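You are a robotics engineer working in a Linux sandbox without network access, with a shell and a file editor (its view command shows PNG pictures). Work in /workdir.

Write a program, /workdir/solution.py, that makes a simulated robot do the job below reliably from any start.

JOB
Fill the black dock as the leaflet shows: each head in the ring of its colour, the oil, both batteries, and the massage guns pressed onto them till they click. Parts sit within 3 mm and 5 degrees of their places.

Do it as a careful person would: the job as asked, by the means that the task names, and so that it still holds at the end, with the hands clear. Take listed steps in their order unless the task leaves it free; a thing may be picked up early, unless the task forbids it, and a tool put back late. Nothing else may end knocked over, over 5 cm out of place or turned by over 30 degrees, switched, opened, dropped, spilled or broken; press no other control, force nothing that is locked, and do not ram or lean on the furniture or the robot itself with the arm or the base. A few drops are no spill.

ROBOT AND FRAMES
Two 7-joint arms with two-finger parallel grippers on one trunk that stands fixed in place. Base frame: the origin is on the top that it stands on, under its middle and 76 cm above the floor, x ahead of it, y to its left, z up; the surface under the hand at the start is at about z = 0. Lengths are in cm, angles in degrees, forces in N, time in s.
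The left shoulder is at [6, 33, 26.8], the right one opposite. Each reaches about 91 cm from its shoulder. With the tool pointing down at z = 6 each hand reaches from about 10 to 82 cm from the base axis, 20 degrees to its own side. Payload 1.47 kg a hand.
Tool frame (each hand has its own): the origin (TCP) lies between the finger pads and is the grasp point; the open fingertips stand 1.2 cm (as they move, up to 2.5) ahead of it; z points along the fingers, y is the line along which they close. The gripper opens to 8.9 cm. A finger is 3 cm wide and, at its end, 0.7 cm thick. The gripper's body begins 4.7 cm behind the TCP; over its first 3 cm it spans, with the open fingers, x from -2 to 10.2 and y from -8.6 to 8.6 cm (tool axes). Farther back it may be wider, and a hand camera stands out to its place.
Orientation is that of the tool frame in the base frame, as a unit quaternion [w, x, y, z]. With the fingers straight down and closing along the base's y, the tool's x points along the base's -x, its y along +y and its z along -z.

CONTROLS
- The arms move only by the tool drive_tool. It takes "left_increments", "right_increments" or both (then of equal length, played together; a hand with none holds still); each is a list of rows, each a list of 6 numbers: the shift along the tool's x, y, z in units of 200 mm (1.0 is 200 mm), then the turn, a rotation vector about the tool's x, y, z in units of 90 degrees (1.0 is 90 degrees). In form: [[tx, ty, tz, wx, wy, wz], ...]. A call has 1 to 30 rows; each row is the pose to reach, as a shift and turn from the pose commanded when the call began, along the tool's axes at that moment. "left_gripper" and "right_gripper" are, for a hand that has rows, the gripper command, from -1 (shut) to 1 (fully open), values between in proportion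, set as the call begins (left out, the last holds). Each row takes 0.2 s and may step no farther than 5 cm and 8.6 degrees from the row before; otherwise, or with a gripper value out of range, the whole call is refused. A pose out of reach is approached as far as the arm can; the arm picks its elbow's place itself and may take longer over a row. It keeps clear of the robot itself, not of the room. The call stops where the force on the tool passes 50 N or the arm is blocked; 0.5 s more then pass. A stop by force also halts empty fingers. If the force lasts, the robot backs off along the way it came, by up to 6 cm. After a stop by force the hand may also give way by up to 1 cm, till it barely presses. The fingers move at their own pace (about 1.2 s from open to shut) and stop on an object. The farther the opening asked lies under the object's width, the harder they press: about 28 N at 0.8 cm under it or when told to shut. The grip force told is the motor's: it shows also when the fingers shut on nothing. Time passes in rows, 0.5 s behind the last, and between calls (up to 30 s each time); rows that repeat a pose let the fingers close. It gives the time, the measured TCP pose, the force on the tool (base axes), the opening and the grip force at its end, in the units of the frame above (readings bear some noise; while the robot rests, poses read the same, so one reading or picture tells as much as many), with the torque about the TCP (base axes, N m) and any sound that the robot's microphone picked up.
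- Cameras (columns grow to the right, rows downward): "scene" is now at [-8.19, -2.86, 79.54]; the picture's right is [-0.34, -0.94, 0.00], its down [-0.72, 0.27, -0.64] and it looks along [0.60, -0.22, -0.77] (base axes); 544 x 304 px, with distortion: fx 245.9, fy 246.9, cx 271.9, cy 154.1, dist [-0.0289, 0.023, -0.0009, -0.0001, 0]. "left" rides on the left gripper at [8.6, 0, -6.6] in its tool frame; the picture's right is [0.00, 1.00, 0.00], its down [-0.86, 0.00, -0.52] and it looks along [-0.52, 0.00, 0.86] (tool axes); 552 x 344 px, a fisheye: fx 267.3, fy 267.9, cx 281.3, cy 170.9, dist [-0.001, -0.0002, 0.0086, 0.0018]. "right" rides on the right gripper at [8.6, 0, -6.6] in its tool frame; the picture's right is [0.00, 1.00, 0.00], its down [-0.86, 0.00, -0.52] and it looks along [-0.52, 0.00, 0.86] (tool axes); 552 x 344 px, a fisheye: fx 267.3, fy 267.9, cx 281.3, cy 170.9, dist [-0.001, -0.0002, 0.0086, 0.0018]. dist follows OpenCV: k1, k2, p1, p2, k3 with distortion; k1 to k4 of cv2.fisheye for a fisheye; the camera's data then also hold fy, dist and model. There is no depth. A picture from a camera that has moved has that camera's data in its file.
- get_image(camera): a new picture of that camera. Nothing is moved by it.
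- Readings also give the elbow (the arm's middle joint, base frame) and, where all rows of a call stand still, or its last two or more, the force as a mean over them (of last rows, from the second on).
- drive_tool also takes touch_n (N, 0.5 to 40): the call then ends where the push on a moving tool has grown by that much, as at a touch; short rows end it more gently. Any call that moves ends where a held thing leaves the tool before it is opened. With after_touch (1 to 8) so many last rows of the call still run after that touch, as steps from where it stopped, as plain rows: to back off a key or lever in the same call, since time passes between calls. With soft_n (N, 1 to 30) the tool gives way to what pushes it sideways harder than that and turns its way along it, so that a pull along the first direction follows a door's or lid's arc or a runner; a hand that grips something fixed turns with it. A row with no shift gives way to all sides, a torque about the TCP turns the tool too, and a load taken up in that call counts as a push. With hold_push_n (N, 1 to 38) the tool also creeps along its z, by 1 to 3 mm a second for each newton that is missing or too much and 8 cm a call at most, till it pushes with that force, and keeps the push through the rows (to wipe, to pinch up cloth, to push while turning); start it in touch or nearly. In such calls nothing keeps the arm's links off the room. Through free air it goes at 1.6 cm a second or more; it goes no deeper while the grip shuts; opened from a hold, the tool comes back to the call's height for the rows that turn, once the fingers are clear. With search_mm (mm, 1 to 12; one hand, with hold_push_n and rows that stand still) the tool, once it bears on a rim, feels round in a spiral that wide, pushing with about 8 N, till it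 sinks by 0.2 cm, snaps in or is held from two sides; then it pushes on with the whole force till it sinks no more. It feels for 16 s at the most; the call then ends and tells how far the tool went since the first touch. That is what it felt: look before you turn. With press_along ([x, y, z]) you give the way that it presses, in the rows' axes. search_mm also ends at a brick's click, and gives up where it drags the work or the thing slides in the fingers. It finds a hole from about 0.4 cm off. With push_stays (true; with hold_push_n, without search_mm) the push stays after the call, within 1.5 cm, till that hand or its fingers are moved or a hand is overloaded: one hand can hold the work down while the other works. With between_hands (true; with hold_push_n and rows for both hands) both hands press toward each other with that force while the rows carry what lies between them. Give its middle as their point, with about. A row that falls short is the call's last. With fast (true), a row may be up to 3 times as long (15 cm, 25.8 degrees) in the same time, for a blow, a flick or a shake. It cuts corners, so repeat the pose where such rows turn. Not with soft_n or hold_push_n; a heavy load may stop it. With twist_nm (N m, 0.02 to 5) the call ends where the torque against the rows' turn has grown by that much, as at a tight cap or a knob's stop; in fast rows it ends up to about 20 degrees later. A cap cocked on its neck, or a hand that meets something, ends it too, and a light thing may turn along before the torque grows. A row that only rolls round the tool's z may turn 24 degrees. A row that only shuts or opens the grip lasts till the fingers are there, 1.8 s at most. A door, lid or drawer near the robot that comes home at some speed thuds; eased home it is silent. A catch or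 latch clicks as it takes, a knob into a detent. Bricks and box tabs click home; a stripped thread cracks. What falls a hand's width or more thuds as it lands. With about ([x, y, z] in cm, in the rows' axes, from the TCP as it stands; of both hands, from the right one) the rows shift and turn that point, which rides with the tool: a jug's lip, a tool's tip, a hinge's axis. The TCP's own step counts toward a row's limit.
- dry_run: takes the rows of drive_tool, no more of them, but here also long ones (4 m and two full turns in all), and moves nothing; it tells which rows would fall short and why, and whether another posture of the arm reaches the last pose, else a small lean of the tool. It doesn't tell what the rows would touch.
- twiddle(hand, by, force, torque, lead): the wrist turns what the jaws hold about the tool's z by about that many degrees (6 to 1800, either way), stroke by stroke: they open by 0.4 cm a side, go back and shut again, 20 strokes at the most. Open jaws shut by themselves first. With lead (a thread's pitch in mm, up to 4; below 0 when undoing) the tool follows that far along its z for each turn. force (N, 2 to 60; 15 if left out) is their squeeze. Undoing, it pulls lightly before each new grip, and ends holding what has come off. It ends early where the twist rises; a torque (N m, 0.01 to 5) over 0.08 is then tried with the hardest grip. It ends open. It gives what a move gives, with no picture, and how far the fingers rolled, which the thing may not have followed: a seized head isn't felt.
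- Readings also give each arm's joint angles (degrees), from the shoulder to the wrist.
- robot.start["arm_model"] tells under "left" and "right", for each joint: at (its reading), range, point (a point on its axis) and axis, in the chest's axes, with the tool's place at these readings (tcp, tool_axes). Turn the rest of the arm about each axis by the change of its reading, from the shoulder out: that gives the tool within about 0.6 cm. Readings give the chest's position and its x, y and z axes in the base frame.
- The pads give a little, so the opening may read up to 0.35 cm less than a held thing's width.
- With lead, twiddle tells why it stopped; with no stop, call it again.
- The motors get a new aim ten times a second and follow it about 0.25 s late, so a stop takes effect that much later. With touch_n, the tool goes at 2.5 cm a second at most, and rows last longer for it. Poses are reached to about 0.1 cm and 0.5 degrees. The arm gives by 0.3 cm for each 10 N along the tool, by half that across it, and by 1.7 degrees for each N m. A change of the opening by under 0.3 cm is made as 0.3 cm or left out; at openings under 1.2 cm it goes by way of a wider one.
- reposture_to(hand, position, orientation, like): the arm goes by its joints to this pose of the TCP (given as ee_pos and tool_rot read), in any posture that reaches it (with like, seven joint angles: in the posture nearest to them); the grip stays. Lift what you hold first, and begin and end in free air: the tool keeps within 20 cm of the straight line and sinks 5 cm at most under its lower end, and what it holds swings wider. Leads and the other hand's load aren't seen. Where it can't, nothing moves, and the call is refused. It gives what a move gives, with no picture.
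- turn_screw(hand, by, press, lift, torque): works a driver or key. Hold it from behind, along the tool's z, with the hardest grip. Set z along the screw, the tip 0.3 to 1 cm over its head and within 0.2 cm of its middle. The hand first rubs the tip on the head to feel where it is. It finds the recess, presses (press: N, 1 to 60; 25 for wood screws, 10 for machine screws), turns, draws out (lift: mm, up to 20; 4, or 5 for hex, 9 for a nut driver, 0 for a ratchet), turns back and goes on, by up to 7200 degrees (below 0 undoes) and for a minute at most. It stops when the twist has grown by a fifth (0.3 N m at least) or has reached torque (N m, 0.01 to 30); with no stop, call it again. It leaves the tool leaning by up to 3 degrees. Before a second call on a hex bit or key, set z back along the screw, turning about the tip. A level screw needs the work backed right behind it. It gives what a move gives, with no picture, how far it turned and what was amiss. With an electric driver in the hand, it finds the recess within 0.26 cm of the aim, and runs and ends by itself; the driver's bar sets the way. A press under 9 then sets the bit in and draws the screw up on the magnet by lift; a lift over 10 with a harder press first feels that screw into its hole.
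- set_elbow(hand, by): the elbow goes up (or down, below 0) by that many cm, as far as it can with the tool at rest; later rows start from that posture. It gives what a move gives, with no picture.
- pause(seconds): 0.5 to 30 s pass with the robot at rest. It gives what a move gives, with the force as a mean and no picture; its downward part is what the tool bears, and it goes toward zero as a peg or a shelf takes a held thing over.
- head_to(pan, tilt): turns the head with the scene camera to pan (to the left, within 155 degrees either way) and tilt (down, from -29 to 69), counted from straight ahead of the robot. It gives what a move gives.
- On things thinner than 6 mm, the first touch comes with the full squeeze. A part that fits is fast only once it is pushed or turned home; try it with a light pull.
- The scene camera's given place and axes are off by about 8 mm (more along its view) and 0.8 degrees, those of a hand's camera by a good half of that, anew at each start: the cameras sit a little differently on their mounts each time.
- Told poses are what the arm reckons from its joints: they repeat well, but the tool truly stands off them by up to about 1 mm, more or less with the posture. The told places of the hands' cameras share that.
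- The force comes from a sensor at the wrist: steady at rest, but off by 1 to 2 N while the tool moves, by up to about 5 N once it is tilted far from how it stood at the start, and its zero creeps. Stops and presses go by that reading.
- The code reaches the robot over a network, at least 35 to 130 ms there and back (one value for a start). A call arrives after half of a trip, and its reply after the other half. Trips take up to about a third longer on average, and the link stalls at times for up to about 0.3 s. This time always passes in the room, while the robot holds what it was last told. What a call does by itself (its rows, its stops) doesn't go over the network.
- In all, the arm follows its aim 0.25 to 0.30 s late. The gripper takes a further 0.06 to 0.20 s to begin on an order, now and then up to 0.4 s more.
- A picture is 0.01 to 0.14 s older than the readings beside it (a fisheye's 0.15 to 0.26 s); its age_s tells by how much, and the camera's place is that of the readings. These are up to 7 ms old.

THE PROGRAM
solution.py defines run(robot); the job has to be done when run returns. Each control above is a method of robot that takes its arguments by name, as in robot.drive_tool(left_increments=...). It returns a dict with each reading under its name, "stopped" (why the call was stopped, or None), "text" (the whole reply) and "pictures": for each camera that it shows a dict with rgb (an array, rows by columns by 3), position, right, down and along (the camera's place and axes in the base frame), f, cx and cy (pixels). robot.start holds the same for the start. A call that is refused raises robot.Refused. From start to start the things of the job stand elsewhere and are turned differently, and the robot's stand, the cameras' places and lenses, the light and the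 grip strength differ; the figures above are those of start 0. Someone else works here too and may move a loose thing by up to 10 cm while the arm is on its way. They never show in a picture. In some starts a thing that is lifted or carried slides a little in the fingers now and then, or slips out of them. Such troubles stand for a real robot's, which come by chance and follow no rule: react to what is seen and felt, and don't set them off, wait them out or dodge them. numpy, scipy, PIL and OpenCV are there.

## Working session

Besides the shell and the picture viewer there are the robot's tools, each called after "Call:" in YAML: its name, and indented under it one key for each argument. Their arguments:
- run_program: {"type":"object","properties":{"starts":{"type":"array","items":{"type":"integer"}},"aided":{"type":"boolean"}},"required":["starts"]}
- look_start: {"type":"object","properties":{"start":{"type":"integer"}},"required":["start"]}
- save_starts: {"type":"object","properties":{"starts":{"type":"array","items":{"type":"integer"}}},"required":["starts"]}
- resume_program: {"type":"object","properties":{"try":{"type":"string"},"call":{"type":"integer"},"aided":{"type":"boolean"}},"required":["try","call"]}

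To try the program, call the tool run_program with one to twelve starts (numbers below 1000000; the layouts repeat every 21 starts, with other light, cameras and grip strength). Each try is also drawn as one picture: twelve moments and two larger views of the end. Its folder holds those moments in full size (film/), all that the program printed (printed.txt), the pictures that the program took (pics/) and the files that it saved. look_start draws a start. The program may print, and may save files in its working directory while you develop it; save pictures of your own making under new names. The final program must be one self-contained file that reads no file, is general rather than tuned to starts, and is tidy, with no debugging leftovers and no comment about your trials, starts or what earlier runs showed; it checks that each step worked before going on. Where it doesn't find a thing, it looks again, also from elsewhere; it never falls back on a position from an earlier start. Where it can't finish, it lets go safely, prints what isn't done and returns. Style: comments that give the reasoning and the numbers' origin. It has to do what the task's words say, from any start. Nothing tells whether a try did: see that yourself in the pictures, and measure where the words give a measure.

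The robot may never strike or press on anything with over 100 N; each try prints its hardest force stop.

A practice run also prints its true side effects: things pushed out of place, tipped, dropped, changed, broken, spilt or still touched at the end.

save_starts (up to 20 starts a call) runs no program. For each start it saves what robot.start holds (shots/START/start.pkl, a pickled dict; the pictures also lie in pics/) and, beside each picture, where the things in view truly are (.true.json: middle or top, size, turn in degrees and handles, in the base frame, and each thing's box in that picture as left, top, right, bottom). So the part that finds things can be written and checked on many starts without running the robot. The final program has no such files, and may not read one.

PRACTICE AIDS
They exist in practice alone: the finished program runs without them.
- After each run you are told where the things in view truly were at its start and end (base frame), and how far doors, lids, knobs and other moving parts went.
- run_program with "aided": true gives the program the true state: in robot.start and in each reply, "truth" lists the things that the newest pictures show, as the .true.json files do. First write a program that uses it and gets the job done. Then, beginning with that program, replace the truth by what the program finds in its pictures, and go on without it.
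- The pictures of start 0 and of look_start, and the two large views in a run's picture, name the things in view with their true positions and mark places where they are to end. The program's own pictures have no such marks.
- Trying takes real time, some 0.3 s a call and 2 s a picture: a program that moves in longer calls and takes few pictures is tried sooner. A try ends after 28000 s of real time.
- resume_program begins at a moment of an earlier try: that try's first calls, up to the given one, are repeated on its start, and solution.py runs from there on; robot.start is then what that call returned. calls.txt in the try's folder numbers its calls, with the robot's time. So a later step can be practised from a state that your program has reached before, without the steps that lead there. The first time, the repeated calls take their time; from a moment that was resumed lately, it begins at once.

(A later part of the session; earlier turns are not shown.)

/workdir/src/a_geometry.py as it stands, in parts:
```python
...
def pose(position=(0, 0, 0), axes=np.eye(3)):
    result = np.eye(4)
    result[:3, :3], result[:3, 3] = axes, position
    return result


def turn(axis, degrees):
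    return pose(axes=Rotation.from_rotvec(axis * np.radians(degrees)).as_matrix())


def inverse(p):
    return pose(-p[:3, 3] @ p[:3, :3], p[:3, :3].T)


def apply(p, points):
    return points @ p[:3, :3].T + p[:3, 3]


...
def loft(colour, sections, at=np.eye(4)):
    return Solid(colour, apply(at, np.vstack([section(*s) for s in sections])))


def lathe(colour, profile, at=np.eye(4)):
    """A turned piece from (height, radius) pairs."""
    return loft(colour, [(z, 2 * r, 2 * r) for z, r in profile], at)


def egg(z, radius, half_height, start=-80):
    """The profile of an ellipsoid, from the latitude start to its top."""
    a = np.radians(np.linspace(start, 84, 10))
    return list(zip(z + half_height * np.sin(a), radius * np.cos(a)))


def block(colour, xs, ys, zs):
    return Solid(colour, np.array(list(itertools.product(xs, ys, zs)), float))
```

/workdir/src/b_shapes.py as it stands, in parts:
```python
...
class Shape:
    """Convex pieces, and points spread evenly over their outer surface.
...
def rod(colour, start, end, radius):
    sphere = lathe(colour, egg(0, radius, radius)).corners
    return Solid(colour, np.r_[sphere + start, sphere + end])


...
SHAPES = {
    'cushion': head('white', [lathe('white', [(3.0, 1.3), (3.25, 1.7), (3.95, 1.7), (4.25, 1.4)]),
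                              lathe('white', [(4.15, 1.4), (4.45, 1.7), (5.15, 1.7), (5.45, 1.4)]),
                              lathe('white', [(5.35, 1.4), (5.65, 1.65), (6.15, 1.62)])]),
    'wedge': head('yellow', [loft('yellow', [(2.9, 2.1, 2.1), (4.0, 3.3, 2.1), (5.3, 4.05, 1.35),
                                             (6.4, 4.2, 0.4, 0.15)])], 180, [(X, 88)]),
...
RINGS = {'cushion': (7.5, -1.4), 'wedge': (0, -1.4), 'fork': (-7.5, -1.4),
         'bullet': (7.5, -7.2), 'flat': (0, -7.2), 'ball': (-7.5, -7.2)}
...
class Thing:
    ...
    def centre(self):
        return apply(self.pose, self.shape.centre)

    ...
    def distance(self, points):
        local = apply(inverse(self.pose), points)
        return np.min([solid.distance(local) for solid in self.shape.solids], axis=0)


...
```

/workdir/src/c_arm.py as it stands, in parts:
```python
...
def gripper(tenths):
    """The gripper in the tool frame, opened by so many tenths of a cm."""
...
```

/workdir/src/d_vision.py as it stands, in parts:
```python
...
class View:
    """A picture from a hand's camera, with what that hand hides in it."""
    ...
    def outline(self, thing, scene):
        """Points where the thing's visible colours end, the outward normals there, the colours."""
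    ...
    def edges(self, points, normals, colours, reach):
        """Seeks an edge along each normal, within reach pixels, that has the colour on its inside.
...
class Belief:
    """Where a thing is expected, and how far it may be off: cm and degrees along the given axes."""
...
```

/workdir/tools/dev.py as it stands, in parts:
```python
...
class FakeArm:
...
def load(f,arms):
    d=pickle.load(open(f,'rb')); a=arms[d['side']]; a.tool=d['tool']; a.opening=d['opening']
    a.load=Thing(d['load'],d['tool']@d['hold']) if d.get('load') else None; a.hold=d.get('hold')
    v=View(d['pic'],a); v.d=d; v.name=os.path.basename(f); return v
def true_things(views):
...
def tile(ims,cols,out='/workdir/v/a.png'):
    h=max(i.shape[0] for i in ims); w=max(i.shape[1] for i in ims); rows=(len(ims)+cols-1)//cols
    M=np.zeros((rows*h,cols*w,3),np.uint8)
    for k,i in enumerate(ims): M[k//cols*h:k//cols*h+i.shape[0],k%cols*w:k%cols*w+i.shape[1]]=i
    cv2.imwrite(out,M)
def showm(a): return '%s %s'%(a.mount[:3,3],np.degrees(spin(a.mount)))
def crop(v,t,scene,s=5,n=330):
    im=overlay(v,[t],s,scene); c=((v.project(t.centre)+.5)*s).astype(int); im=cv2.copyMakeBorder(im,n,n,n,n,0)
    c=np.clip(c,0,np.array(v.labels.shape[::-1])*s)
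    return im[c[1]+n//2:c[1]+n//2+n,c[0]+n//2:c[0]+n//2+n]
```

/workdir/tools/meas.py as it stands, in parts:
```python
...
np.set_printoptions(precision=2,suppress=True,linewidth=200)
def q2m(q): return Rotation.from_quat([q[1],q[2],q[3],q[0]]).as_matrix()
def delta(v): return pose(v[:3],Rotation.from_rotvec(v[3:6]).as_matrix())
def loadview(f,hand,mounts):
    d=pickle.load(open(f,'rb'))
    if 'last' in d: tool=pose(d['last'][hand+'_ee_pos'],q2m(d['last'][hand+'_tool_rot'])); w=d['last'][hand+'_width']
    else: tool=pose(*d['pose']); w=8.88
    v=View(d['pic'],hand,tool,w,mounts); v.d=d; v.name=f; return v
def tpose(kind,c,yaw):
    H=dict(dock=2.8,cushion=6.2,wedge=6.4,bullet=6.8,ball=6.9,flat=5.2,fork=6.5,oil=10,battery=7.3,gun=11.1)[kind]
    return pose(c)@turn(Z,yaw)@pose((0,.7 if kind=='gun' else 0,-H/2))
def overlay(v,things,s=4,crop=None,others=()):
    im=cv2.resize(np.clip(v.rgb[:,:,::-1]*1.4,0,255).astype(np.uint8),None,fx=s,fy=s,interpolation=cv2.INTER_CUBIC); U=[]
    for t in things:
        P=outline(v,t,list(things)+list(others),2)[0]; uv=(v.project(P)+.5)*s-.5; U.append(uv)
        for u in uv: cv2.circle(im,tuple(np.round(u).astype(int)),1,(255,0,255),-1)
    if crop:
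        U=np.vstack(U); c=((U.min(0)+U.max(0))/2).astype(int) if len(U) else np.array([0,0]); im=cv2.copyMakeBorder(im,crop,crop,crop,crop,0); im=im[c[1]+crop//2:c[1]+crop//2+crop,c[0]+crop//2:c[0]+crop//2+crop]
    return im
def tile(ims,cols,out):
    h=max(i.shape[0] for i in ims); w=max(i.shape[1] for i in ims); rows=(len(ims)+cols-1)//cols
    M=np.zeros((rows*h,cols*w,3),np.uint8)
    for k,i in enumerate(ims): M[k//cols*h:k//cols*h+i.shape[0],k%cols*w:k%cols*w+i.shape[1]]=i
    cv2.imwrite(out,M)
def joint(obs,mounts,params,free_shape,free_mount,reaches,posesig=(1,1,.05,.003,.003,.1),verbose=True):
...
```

View /workdir/v/a.png

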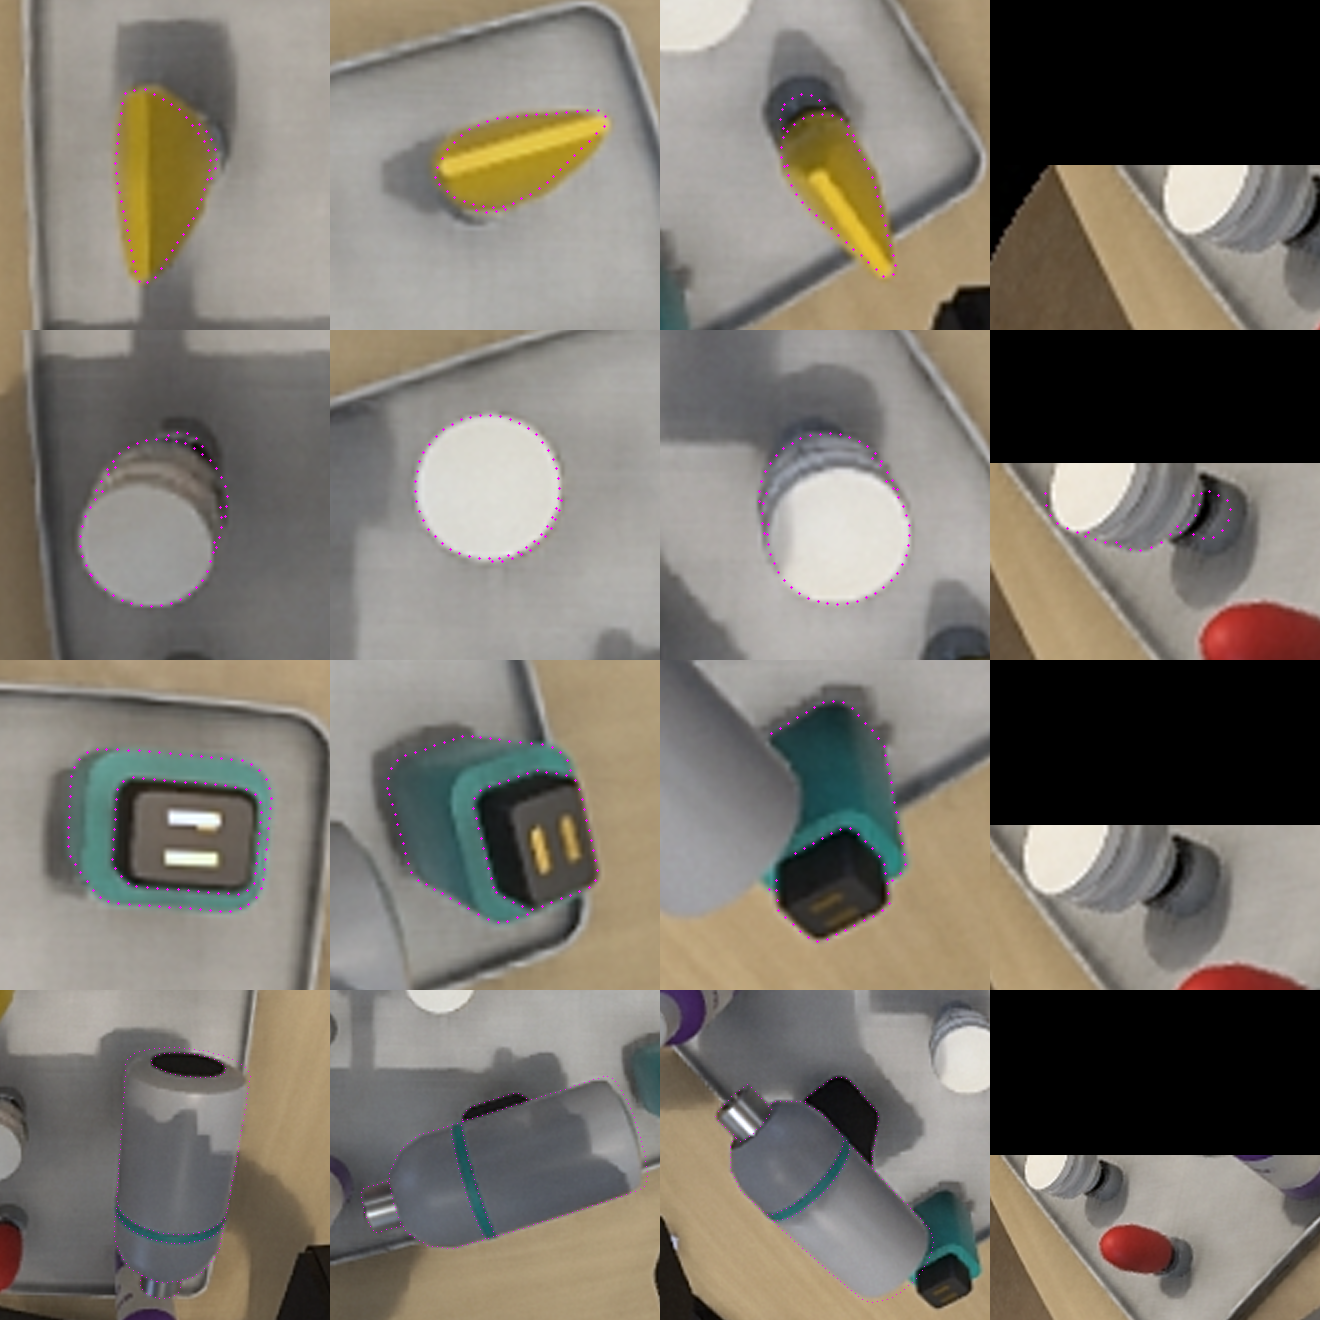

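```bash
cd /workdir; cat > tools/shapefit.py <<'E'
exec(open('/workdir/tools/dev.py').read())
from scipy.optimize import least_squares
def hd(c,g,crown): return [lathe('black',[(0,.55),(.2,.7),(2.2,.7)]),lathe(c,[(2.2,1.1),(3.0,1.1)])]+crown
MODELS={
'wedge':(dict(w1=3.3,d1=2.1,w2=4.05,d2=1.35,w3=4.2,d3=.4,top=6.4),lambda g:hd('yellow',g,[loft('yellow',[(2.9,2.1,2.1),(4.0,g['w1'],g['d1']),(5.3,g['w2'],g['d2']),(g['top'],g['w3'],g['d3'],.15)])])),
'cushion':(dict(r=1.7,r3=1.62,top=6.15,z=3.25),lambda g:hd('white',g,[lathe('white',[(3.0,1.3),(g['z'],g['r']),(3.95,g['r']),(4.25,1.4)]),lathe('white',[(4.15,1.4),(4.45,g['r']),(5.15,g['r']),(5.45,1.4)]),lathe('white',[(5.35,1.4),(5.65,g['r3']),(g['top'],g['r3'])])])),
'bullet':(dict(z=3.85,r=1.2,h=2.95),lambda g:hd('red',g,[lathe('red',egg(g['z'],g['r'],g['h'],-20))])),
'ball':(dict(z=4.8,r=2.1),lambda g:hd('orange',g,[lathe('orange',egg(g['z'],g['r'],g['r'],-62)+egg(g['z'],g['r'],g['r'],-54))])),
'flat':(dict(z=3.5,r=1.87,top=5.2,rt=1.78),lambda g:hd('green',g,[lathe('green',[(3,1.1),(g['z'],g['r']),(g['top']-.1,g['r']),(g['top'],g['rt'])])])),
'fork':(dict(a=.85,z=3.4,r=.62,x=1.48,z2=4.1,r2=.65,zb=5.75,rb=.75),lambda g:hd('blue',g,[rod('blue',(-g['a'],0,g['z']),(g['a'],0,g['z']),g['r'])]+[s for k in(-1,1) for s in (rod('blue',(k*g['a'],0,g['z']),(k*g['x'],0,g['z2']),g['r']),rod('blue',(k*g['x'],0,g['z2']),(k*g['x'],0,5.7),g['r2']),lathe('blue',egg(g['zb'],g['rb'],g['rb']),pose((k*g['x'],0,0))))])),
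'oil':(dict(r=1.7,z1=2.5,z2=7.15,r3=1.68,r4=1.35,z5=8.45,rc=1.05,top=10.),lambda g:[lathe('purple',[(0,g['r']-.1),(.1,g['r']),(g['z1'],g['r'])]),lathe('white',[(g['z1'],g['r']),(g['z2'],g['r'])]),lathe('purple',[(g['z2'],g['r']),(7.5,g['r3']),(8.2,g['r4']),(g['z5'],.8)]),lathe('white',[(g['z5'],g['rc']),(g['top'],g['rc'])])]),
'battery':(dict(w=3.4,d=4.,c=.85,h=5.5,pw=2.2,pd=2.8,pc=.4,top=7.3,ch=.15),lambda g:[loft('teal',[(0,g['w'],g['d'],g['c']),(g['h'],g['w'],g['d'],g['c'])]),loft('black',[(g['h'],g['pw'],g['pd'],g['pc']),(g['top']-.2,g['pw'],g['pd'],g['pc']),(g['top'],g['pw']-2*g['ch'],g['pd']-2*g['ch'],g['pc'])])]),
'gun':(dict(w=3.5,d=4.05,c=.95,w2=3.15,d2=3.8,zb=8.6,rear=-5.2,r=2.5,b0=1.25,b1=1.7,n0=3.2,rn1=2.17,n2=4.75,rn2=1.47,rs=1.,tip=6.2,rc=1.5),lambda g:(lambda B:[loft('black',[(0,g['w'],g['d'],g['c']),(4.3,g['w2'],g['d2'],g['c'])]),loft('black',[(4.3,g['w2'],g['d2'],g['c']),(7.6,g['w'],g['d'],g['c'])]),lathe('grey',[(g['rear'],g['r']-.1),(g['rear']+.1,g['r']),(g['b0'],g['r'])],B),lathe('teal',[(g['b0'],g['r']),(g['b1'],g['r'])],B),lathe('grey',[(g['b1'],g['r']),(g['n0'],g['r']),(4.05,g['rn1']),(g['n2'],g['rn2'])],B),lathe('steel',[(g['n2'],g['rs']),(g['tip'],g['rs'])],B),lathe('black',[(g['rear']-.03,g['rc']),(g['rear'],g['rc'])],B)])(pose((0,0,g['zb']))@turn(X,90))),
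'tray':(dict(w=27.5,d=18.,h=1.,wb=27.5,db=18.),lambda g:[loft('tray',[(0,g['wb'],g['db'],1.2),(.4,g['wb'],g['db'],1.2)])]+[s for k in(-1,1) for s in(block('tray',(-12.8,12.8),(k*8.4,k*g['d']/2),(.4,g['h'])),block('tray',(k*13.1,k*g['w']/2),(-8.1,8.1),(.4,g['h'])))]),
'dock':(dict(x=11.8,y=10.,ro=1.68,ri=1.,col=7.5,r1=-1.4,r2=-7.2,wy=6.,wi=1.85),lambda g:[block('slate',(-g['x'],g['x']),(-g['y'],g['y']),(0,2.8))]+[s for k,xy in RINGS.items() for at in [pose((np.sign(xy[0])*g['col'],g['r1'] if xy[1]>-3 else g['r2'],2.8))] for s in(lathe(SHAPES[k].key,[(0,g['ro']),(.02,g['ro'])],at),lathe('black',[(0,g['ri']),(.04,g['ri'])],at))]+SHAPES['dock'].solids[13:]),
}
OBS=[]
for d in sorted(glob.glob('/workdir/runs/014_*')):
    arms={s:FakeArm(s) for s in('left','right')}
    V={os.path.basename(f)[2:-4]:load(f,arms) for f in sorted(glob.glob(d+'/p_*.pkl'))}
    T=true_things(V.values()); up=[t for t in T if not t.t['tilt'] and t.kind!='leaflet']
    for t in up:
        if t.kind=='tray': t.pose[2,3]=0
    for side,tags in(('right','dro'),('left','l')):
        own=[t for t in up if (t.centre[1]<-12)==(side=='right')]
        OBS.append((arms[side],[v for k,v in V.items() if k[0] in tags],[Belief(t,(.04,.04,.005),(.1,.1,.4)) for t in own],up))
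# held side views
for rounds in range(3):
    for arm,views,B,up in OBS: fit([b for b in B if b.thing.kind!='tray' or rounds],views,up,(12,8,5,3,2) if not rounds else (3,2),arm)
    if not rounds:
        for arm,views,B,up in OBS: fit([b for b in B if b.thing.kind=='tray'],views,up,(4,3))
    for kind,(g,build) in MODELS.items():
        shape=Shape(build(g),SHAPES[kind].key); N=[];O=[];I=[];W=[]
        for arm,views,B,up in OBS:
            for b in B:
                t=b.thing
                if t.kind!=kind: continue
                t.shape=shape
                for v in views:
                    if v.name[2]=='o' or v.name[3]=='_': continue
                    P,n,c=v.outline(t,up)
                    if len(P)<5: continue
                    off,st,sc=v.edges(P,n,c,2.5); inv=inverse(t.pose); Pl=apply(inv,P); nl=n@inv[:3,:3].T
                    sup=np.array([(nl@s.corners.T).max(1) for s in shape.solids]); own=np.argmin(abs(sup-np.sum(nl*Pl,1))+np.array([abs(s.distance(Pl))+(c!=s.colour) for s in shape.solids]),0)
                    N.append(nl); O.append(np.sum(nl*Pl,1)+off/sc); I.append(own); W.append(sc*np.clip(st/.2,0,1))
        N=np.vstack(N);O=np.hstack(O);I=np.hstack(I);W=np.hstack(W); g0=dict(g)
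        def res(x):
            S=build(dict(zip(g,x))); r=np.zeros(len(N))
            for i,s in enumerate(S): k=I==i; r[k]=(N[k]@s.corners.T).max(1)-O[k]
            return np.r_[r*W,(x-list(g0.values()))*5]
        x0=np.array(list(g.values())); s=least_squares(res,x0,loss='cauchy',f_scale=.4,diff_step=1e-3,max_nfev=8)
        g.update(zip(g,s.x)); shape=Shape(build(g),SHAPES[kind].key)
        for arm,views,B,up in OBS:
            for b in B:
                if b.thing.kind==kind: b.thing.shape=shape
        if rounds==2: print(kind,len(N),np.median(abs(s.fun)).round(2),{k:round(float(v),2) for k,v in g.items()})
for arm,views,B,up in OBS: print(arm.side,showm(arm),' '.join('%s'%np.round((b.thing.pose-b.expected)[:2,3],2) for b in B))
E
time python tools/shapefit.py
```

```text
wedge 901 0.43 {'w1': 3.72, 'd1': 2.22, 'w2': 4.06, 'd2': 1.35, 'w3': 4.24, 'd3': 0.59, 'top': 6.19}
cushion 1550 0.31 {'r': 1.69, 'r3': 1.66, 'top': 5.87, 'z': 3.31}
bullet 1628 0.35 {'z': 3.5, 'r': 1.2, 'h': 3.45}
ball 1248 0.19 {'z': 4.84, 'r': 2.09}
flat 1143 0.2 {'z': 3.61, 'r': 1.9, 'top': 5.03, 'rt': 1.85}
fork 1294 0.25 {'a': 1.05, 'z': 3.59, 'r': 0.63, 'x': 1.4, 'z2': 4.08, 'r2': 0.62, 'zb': 5.76, 'rb': 0.77}
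oil 3558 0.25 {'r': 1.71, 'z1': 2.54, 'z2': 7.1, 'r3': 1.66, 'r4': 1.38, 'z5': 8.4, 'rc': 1.05, 'top': 9.89}
battery 3130 0.2 {'w': 3.39, 'd': 3.94, 'c': 0.81, 'h': 5.47, 'pw': 2.17, 'pd': 2.75, 'pc': 0.41, 'top': 7.14, 'ch': 0.1}
gun 7746 0.29 {'w': 3.4, 'd': 4.06, 'c': 0.91, 'w2': 3.22, 'd2': 3.7, 'zb': 8.56, 'rear': -5.01, 'r': 2.5, 'b0': 1.25, 'b1': 1.67, 'n0': 3.03, 'rn1': 2.17, 'n2': 4.73, 'rn2': 1.5, 'rs': 1.03, 'tip': 6.14, 'rc': 1.02}
tray 10711 0.33 {'w': 27.2, 'd': 17.67, 'h': 1.32, 'wb': 27.3, 'db': 17.8}
dock 16753 0.19 {'x': 11.79, 'y': 9.99, 'ro': 1.68, 'ri': 1.01, 'col': 7.51, 'r1': -1.4, 'r2': -7.2, 'wy': 6.0, 'wi': 1.85}
right [0.03 0.49 0.1 ] [ 0.14 -0.02  0.17] [-0.13  0.08] [-0.04  0.09] [-0.03  0.07] [-0.05  0.1 ] [-0.09  0.05] [-0.05  0.07] [-0.05  0.03] [-0.18 -0.03]
left [ 0.02  0.25 -0.17] [-0.25  0.73 -0.58] [-0.08 -0.14] [-0.06 -0.02] [-0.11 -0.08] [-0.18  0.07] [-0.17 -0.03] [-0.17 -0.04]
right [ 0.17 -0.47 -0.33] [ 0.04 -0.3  -0.02] [ 0.   -0.06] [ 0.02 -0.03] [ 0.01 -0.04] [ 0.05 -0.07] [ 0.05 -0.07] [ 0.03 -0.09] [ 0.04 -0.07] [-0.16 -0.18]
left [-0.5   0.56 -0.69] [-0.34  0.15 -0.25] [ 0.09 -0.22] [-0.01 -0.12] [ 0.   -0.15] [-0.06 -0.13] [-0.03 -0.16]
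right [ 0.33 -0.17  0.2 ] [-0.6   0.14  0.1 ] [0.12 0.09] [0.07 0.08] [ 0.07 -0.  ] [0.12 0.04] [0.1  0.02] [0.06 0.06] [ 0.08 -0.03] [-0.   -0.07]
left [-0.24  0.29 -0.44] [-0.2   0.19  0.41] [0.01 0.  ] [-0.01  0.08] [0.04 0.02] [0.02 0.1 ] [-0.08  0.01] [-0.03  0.03]
right [-0.31  0.08 -1.12] [0.26 0.16 0.3 ] [-0.05 -0.  ] [-0.04  0.04] [-0.03  0.02] [-0.02  0.04] [-0.05  0.03] [-0.01  0.03] [-0.02 -0.  ] [-0.14 -0.07]
left [ 0.73  0.01 -0.87] [0.04 0.39 0.27] [ 0.11 -0.07] [0.1  0.03] [ 0.16 -0.01] [0.02 0.1 ] [ 0.1  -0.04]
right [-0.31 -0.07  0.01] [ 0.37 -0.11 -0.05] [ 0.06 -0.05] [ 0.05 -0.01] [ 0.01 -0.05] [ 0.06 -0.03] [ 0.04 -0.03] [-0.01 -0.07] [ 0.09 -0.05] [-0.12 -0.13]
left [ 0.26  0.41 -0.85] [-0.39  0.03 -0.41] [0.23 0.06] [0.18 0.17] [0.21 0.11] [0.11 0.26] [0.15 0.05] [0.18 0.16]
right [-0.21 -0.06 -0.44] [-0.5   0.02  0.05] [0.04 0.04] [ 0.12 -0.03] [ 0.11 -0.01] [0.08 0.02] [ 0.05 -0.02] [ 0.12 -0.04] [ 0.04 -0.06] [ 0.04 -0.16]
left [-0.11  0.18  0.32] [-0.07  0.3  -0.25] [0.12 0.06] [0.08 0.07] [0.01 0.07] [0.07 0.06] [0.09 0.05] [ 0.11 -0.05]
real	0m31.488s
user	0m50.340s
sys	0m0.471s
```

```bash
cd /workdir; python - <<'E'
s=open('tools/shapefit.py').read()
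s=s.replace("dict(w=27.5,d=18.,h=1.,wb=27.5,db=18.)","dict(w=27.2,d=17.7,h=1.3,wb=27.3,db=17.8)")
s=s.replace("# held side views","""
def q2m(q): return Rotation.from_quat([q[1],q[2],q[3],q[0]]).as_matrix()
D='/workdir/runs/011_start0/p_%s.pkl'; arms={s:FakeArm(s) for s in('left','right')}
def old(n,side):
    d=pickle.load(open(D%n,'rb')); a=arms[side]; l=d['last']; a.tool=pose(l[side+'_ee_pos'],q2m(l[side+'_tool_rot'])); a.opening=l[side+'_width']
    v=View(d['pic'],a); v.d=d; v.name='p_x'+n; v.rt=pose(l['right_ee_pos'],q2m(l['right_tool_rot'])); return v
VR=[old(f'{k}{i}','right') for k in('dr','tr') for i in range(6)]; VL=[old(f'tl{i}','left') for i in range(7)]+[old(f'dl{i}','left') for i in range(2)]
up=[t for t in true_things(VR+VL) if t.kind!='leaflet']
for t in up:
    if t.kind=='tray': t.pose[2,3]=0
dock=[t for t in up if t.kind=='dock']
OBS.append((arms['right'],VR,[Belief(t,(.04,.04,.005),(.1,.1,.4)) for t in up if t.centre[1]<-12],up))
OBS.append((arms['left'],VL,[Belief(t,(.04,.04,.005),(.1,.1,.4)) for t in up if t.centre[1]>-12 or t.kind=='dock'],up))
class Carried(View):
    @property
    def camera(s): return inverse(s.rt)@s.told@s.arm.mount
for k in ('cushion','wedge','bullet','oil','battery','gun','ball','fork'):
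    t=min([t for t in up if t.kind==k],key=lambda t:t.centre[1]); at=old(k+'_at','right')
    h=Thing(k,inverse(at.rt)@t.pose); vs=[old(k+'_held','right')]+[old(f'{k}_{i}','left') for i in range(4)]
    for v in vs:
        v.__class__=Carried; v.blockers=[Thing('fingers',np.eye(4),gripper(round(v.d['last']['right_width']*10))[0])]
    OBS.append((None,vs,[Belief(h,(.3,.3,.2),(2,2,3))],[h]))
""")
s=s.replace("for arm,views,B,up in OBS: print(arm.side,showm(arm),' '.join('%s'%np.round((b.thing.pose-b.expected)[:2,3],2) for b in B))","""
ims=[]
for arm,views,B,up in OBS[-10:]:
    print(arm and showm(arm),' '.join('%s'%np.round((b.thing.pose-b.expected)[:3,3],2) for b in B))
    if arm is None: t=B[0].thing; ims+=[crop(v,t,up,(2 if i==0 else 3)-(t.kind in('gun','oil')),270) for i,v in enumerate(views[:3])]
tile(ims,6)
""")
s=s.replace("W.append(sc*np.clip(st/.2,0,1))","W.append(sc*np.clip(st/.2,0,1)*(1 if arm else 1.5))").replace("range(3):","range(4):").replace("rounds==2","rounds==3")
open('tools/shapefit.py','w').write(s)
E
time python tools/shapefit.py
```

```text
wedge 1778 0.5 {'w1': 3.7, 'd1': 2.24, 'w2': 4.06, 'd2': 1.18, 'w3': 4.26, 'd3': 0.35, 'top': 6.42}
cushion 2594 0.37 {'r': 1.7, 'r3': 1.65, 'top': 5.9, 'z': 3.33}
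bullet 2457 0.42 {'z': 3.46, 'r': 1.2, 'h': 3.47}
ball 2270 0.23 {'z': 4.81, 'r': 2.08}
flat 1570 0.2 {'z': 3.6, 'r': 1.89, 'top': 5.03, 'rt': 1.84}
fork 2392 0.31 {'a': 0.96, 'z': 3.4, 'r': 0.62, 'x': 1.4, 'z2': 4.0, 'r2': 0.63, 'zb': 5.75, 'rb': 0.76}
oil 5474 0.29 {'r': 1.71, 'z1': 2.55, 'z2': 7.1, 'r3': 1.65, 'r4': 1.39, 'z5': 8.39, 'rc': 1.05, 'top': 9.91}
battery 4792 0.22 {'w': 3.38, 'd': 3.98, 'c': 0.84, 'h': 5.48, 'pw': 2.17, 'pd': 2.75, 'pc': 0.41, 'top': 7.14, 'ch': 0.09}
gun 12283 0.31 {'w': 3.41, 'd': 4.08, 'c': 0.95, 'w2': 3.3, 'd2': 3.67, 'zb': 8.57, 'rear': -5.2, 'r': 2.49, 'b0': 1.25, 'b1': 1.68, 'n0': 3.06, 'rn1': 2.16, 'n2': 4.72, 'rn2': 1.49, 'rs': 1.03, 'tip': 6.14, 'rc': 1.49}
tray 14333 0.34 {'w': 27.12, 'd': 17.59, 'h': 1.29, 'wb': 26.93, 'db': 18.04}
dock 23775 0.26 {'x': 11.79, 'y': 9.98, 'ro': 1.68, 'ri': 1.0, 'col': 7.5, 'r1': -1.39, 'r2': -7.2, 'wy': 6.0, 'wi': 1.85}
[-0.12 -0.16 -0.2 ] [ 0.03  0.05 -0.02] [ 0.15 -0.04  0.  ] [-0.06 -0.03 -0.  ] [-0.07 -0.02 -0.  ] [-0.07  0.03  0.  ] [-0.03 -0.04  0.  ] [-0.09 -0.04 -0.  ] [-0.02 -0.05 -0.01] [-0.08 -0.06 -0.01]
[-0.37  0.1   0.86] [ 0.23 -0.35  0.46] [ 0.15 -0.04  0.  ] [ 0.03  0.1  -0.  ] [0.06 0.08 0.  ] [ 0.06 -0.    0.  ] [-0.    0.06  0.  ] [0.06 0.07 0.  ] [ 0.04  0.05 -0.01]
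None [-0.01 -0.13 -0.04]
None [-0.02 -0.13 -0.01]
None [ 0.05 -0.05 -0.03]
None [-0.09 -0.06 -0.08]
None [ 0.08 -0.03 -0.06]
None [ 0.04 -0.22 -0.03]
None [-0.   -0.15  0.04]
None [ 0.02  0.02 -0.28]
real	0m52.267s
user	1m19.202s
sys	0m0.871s
```

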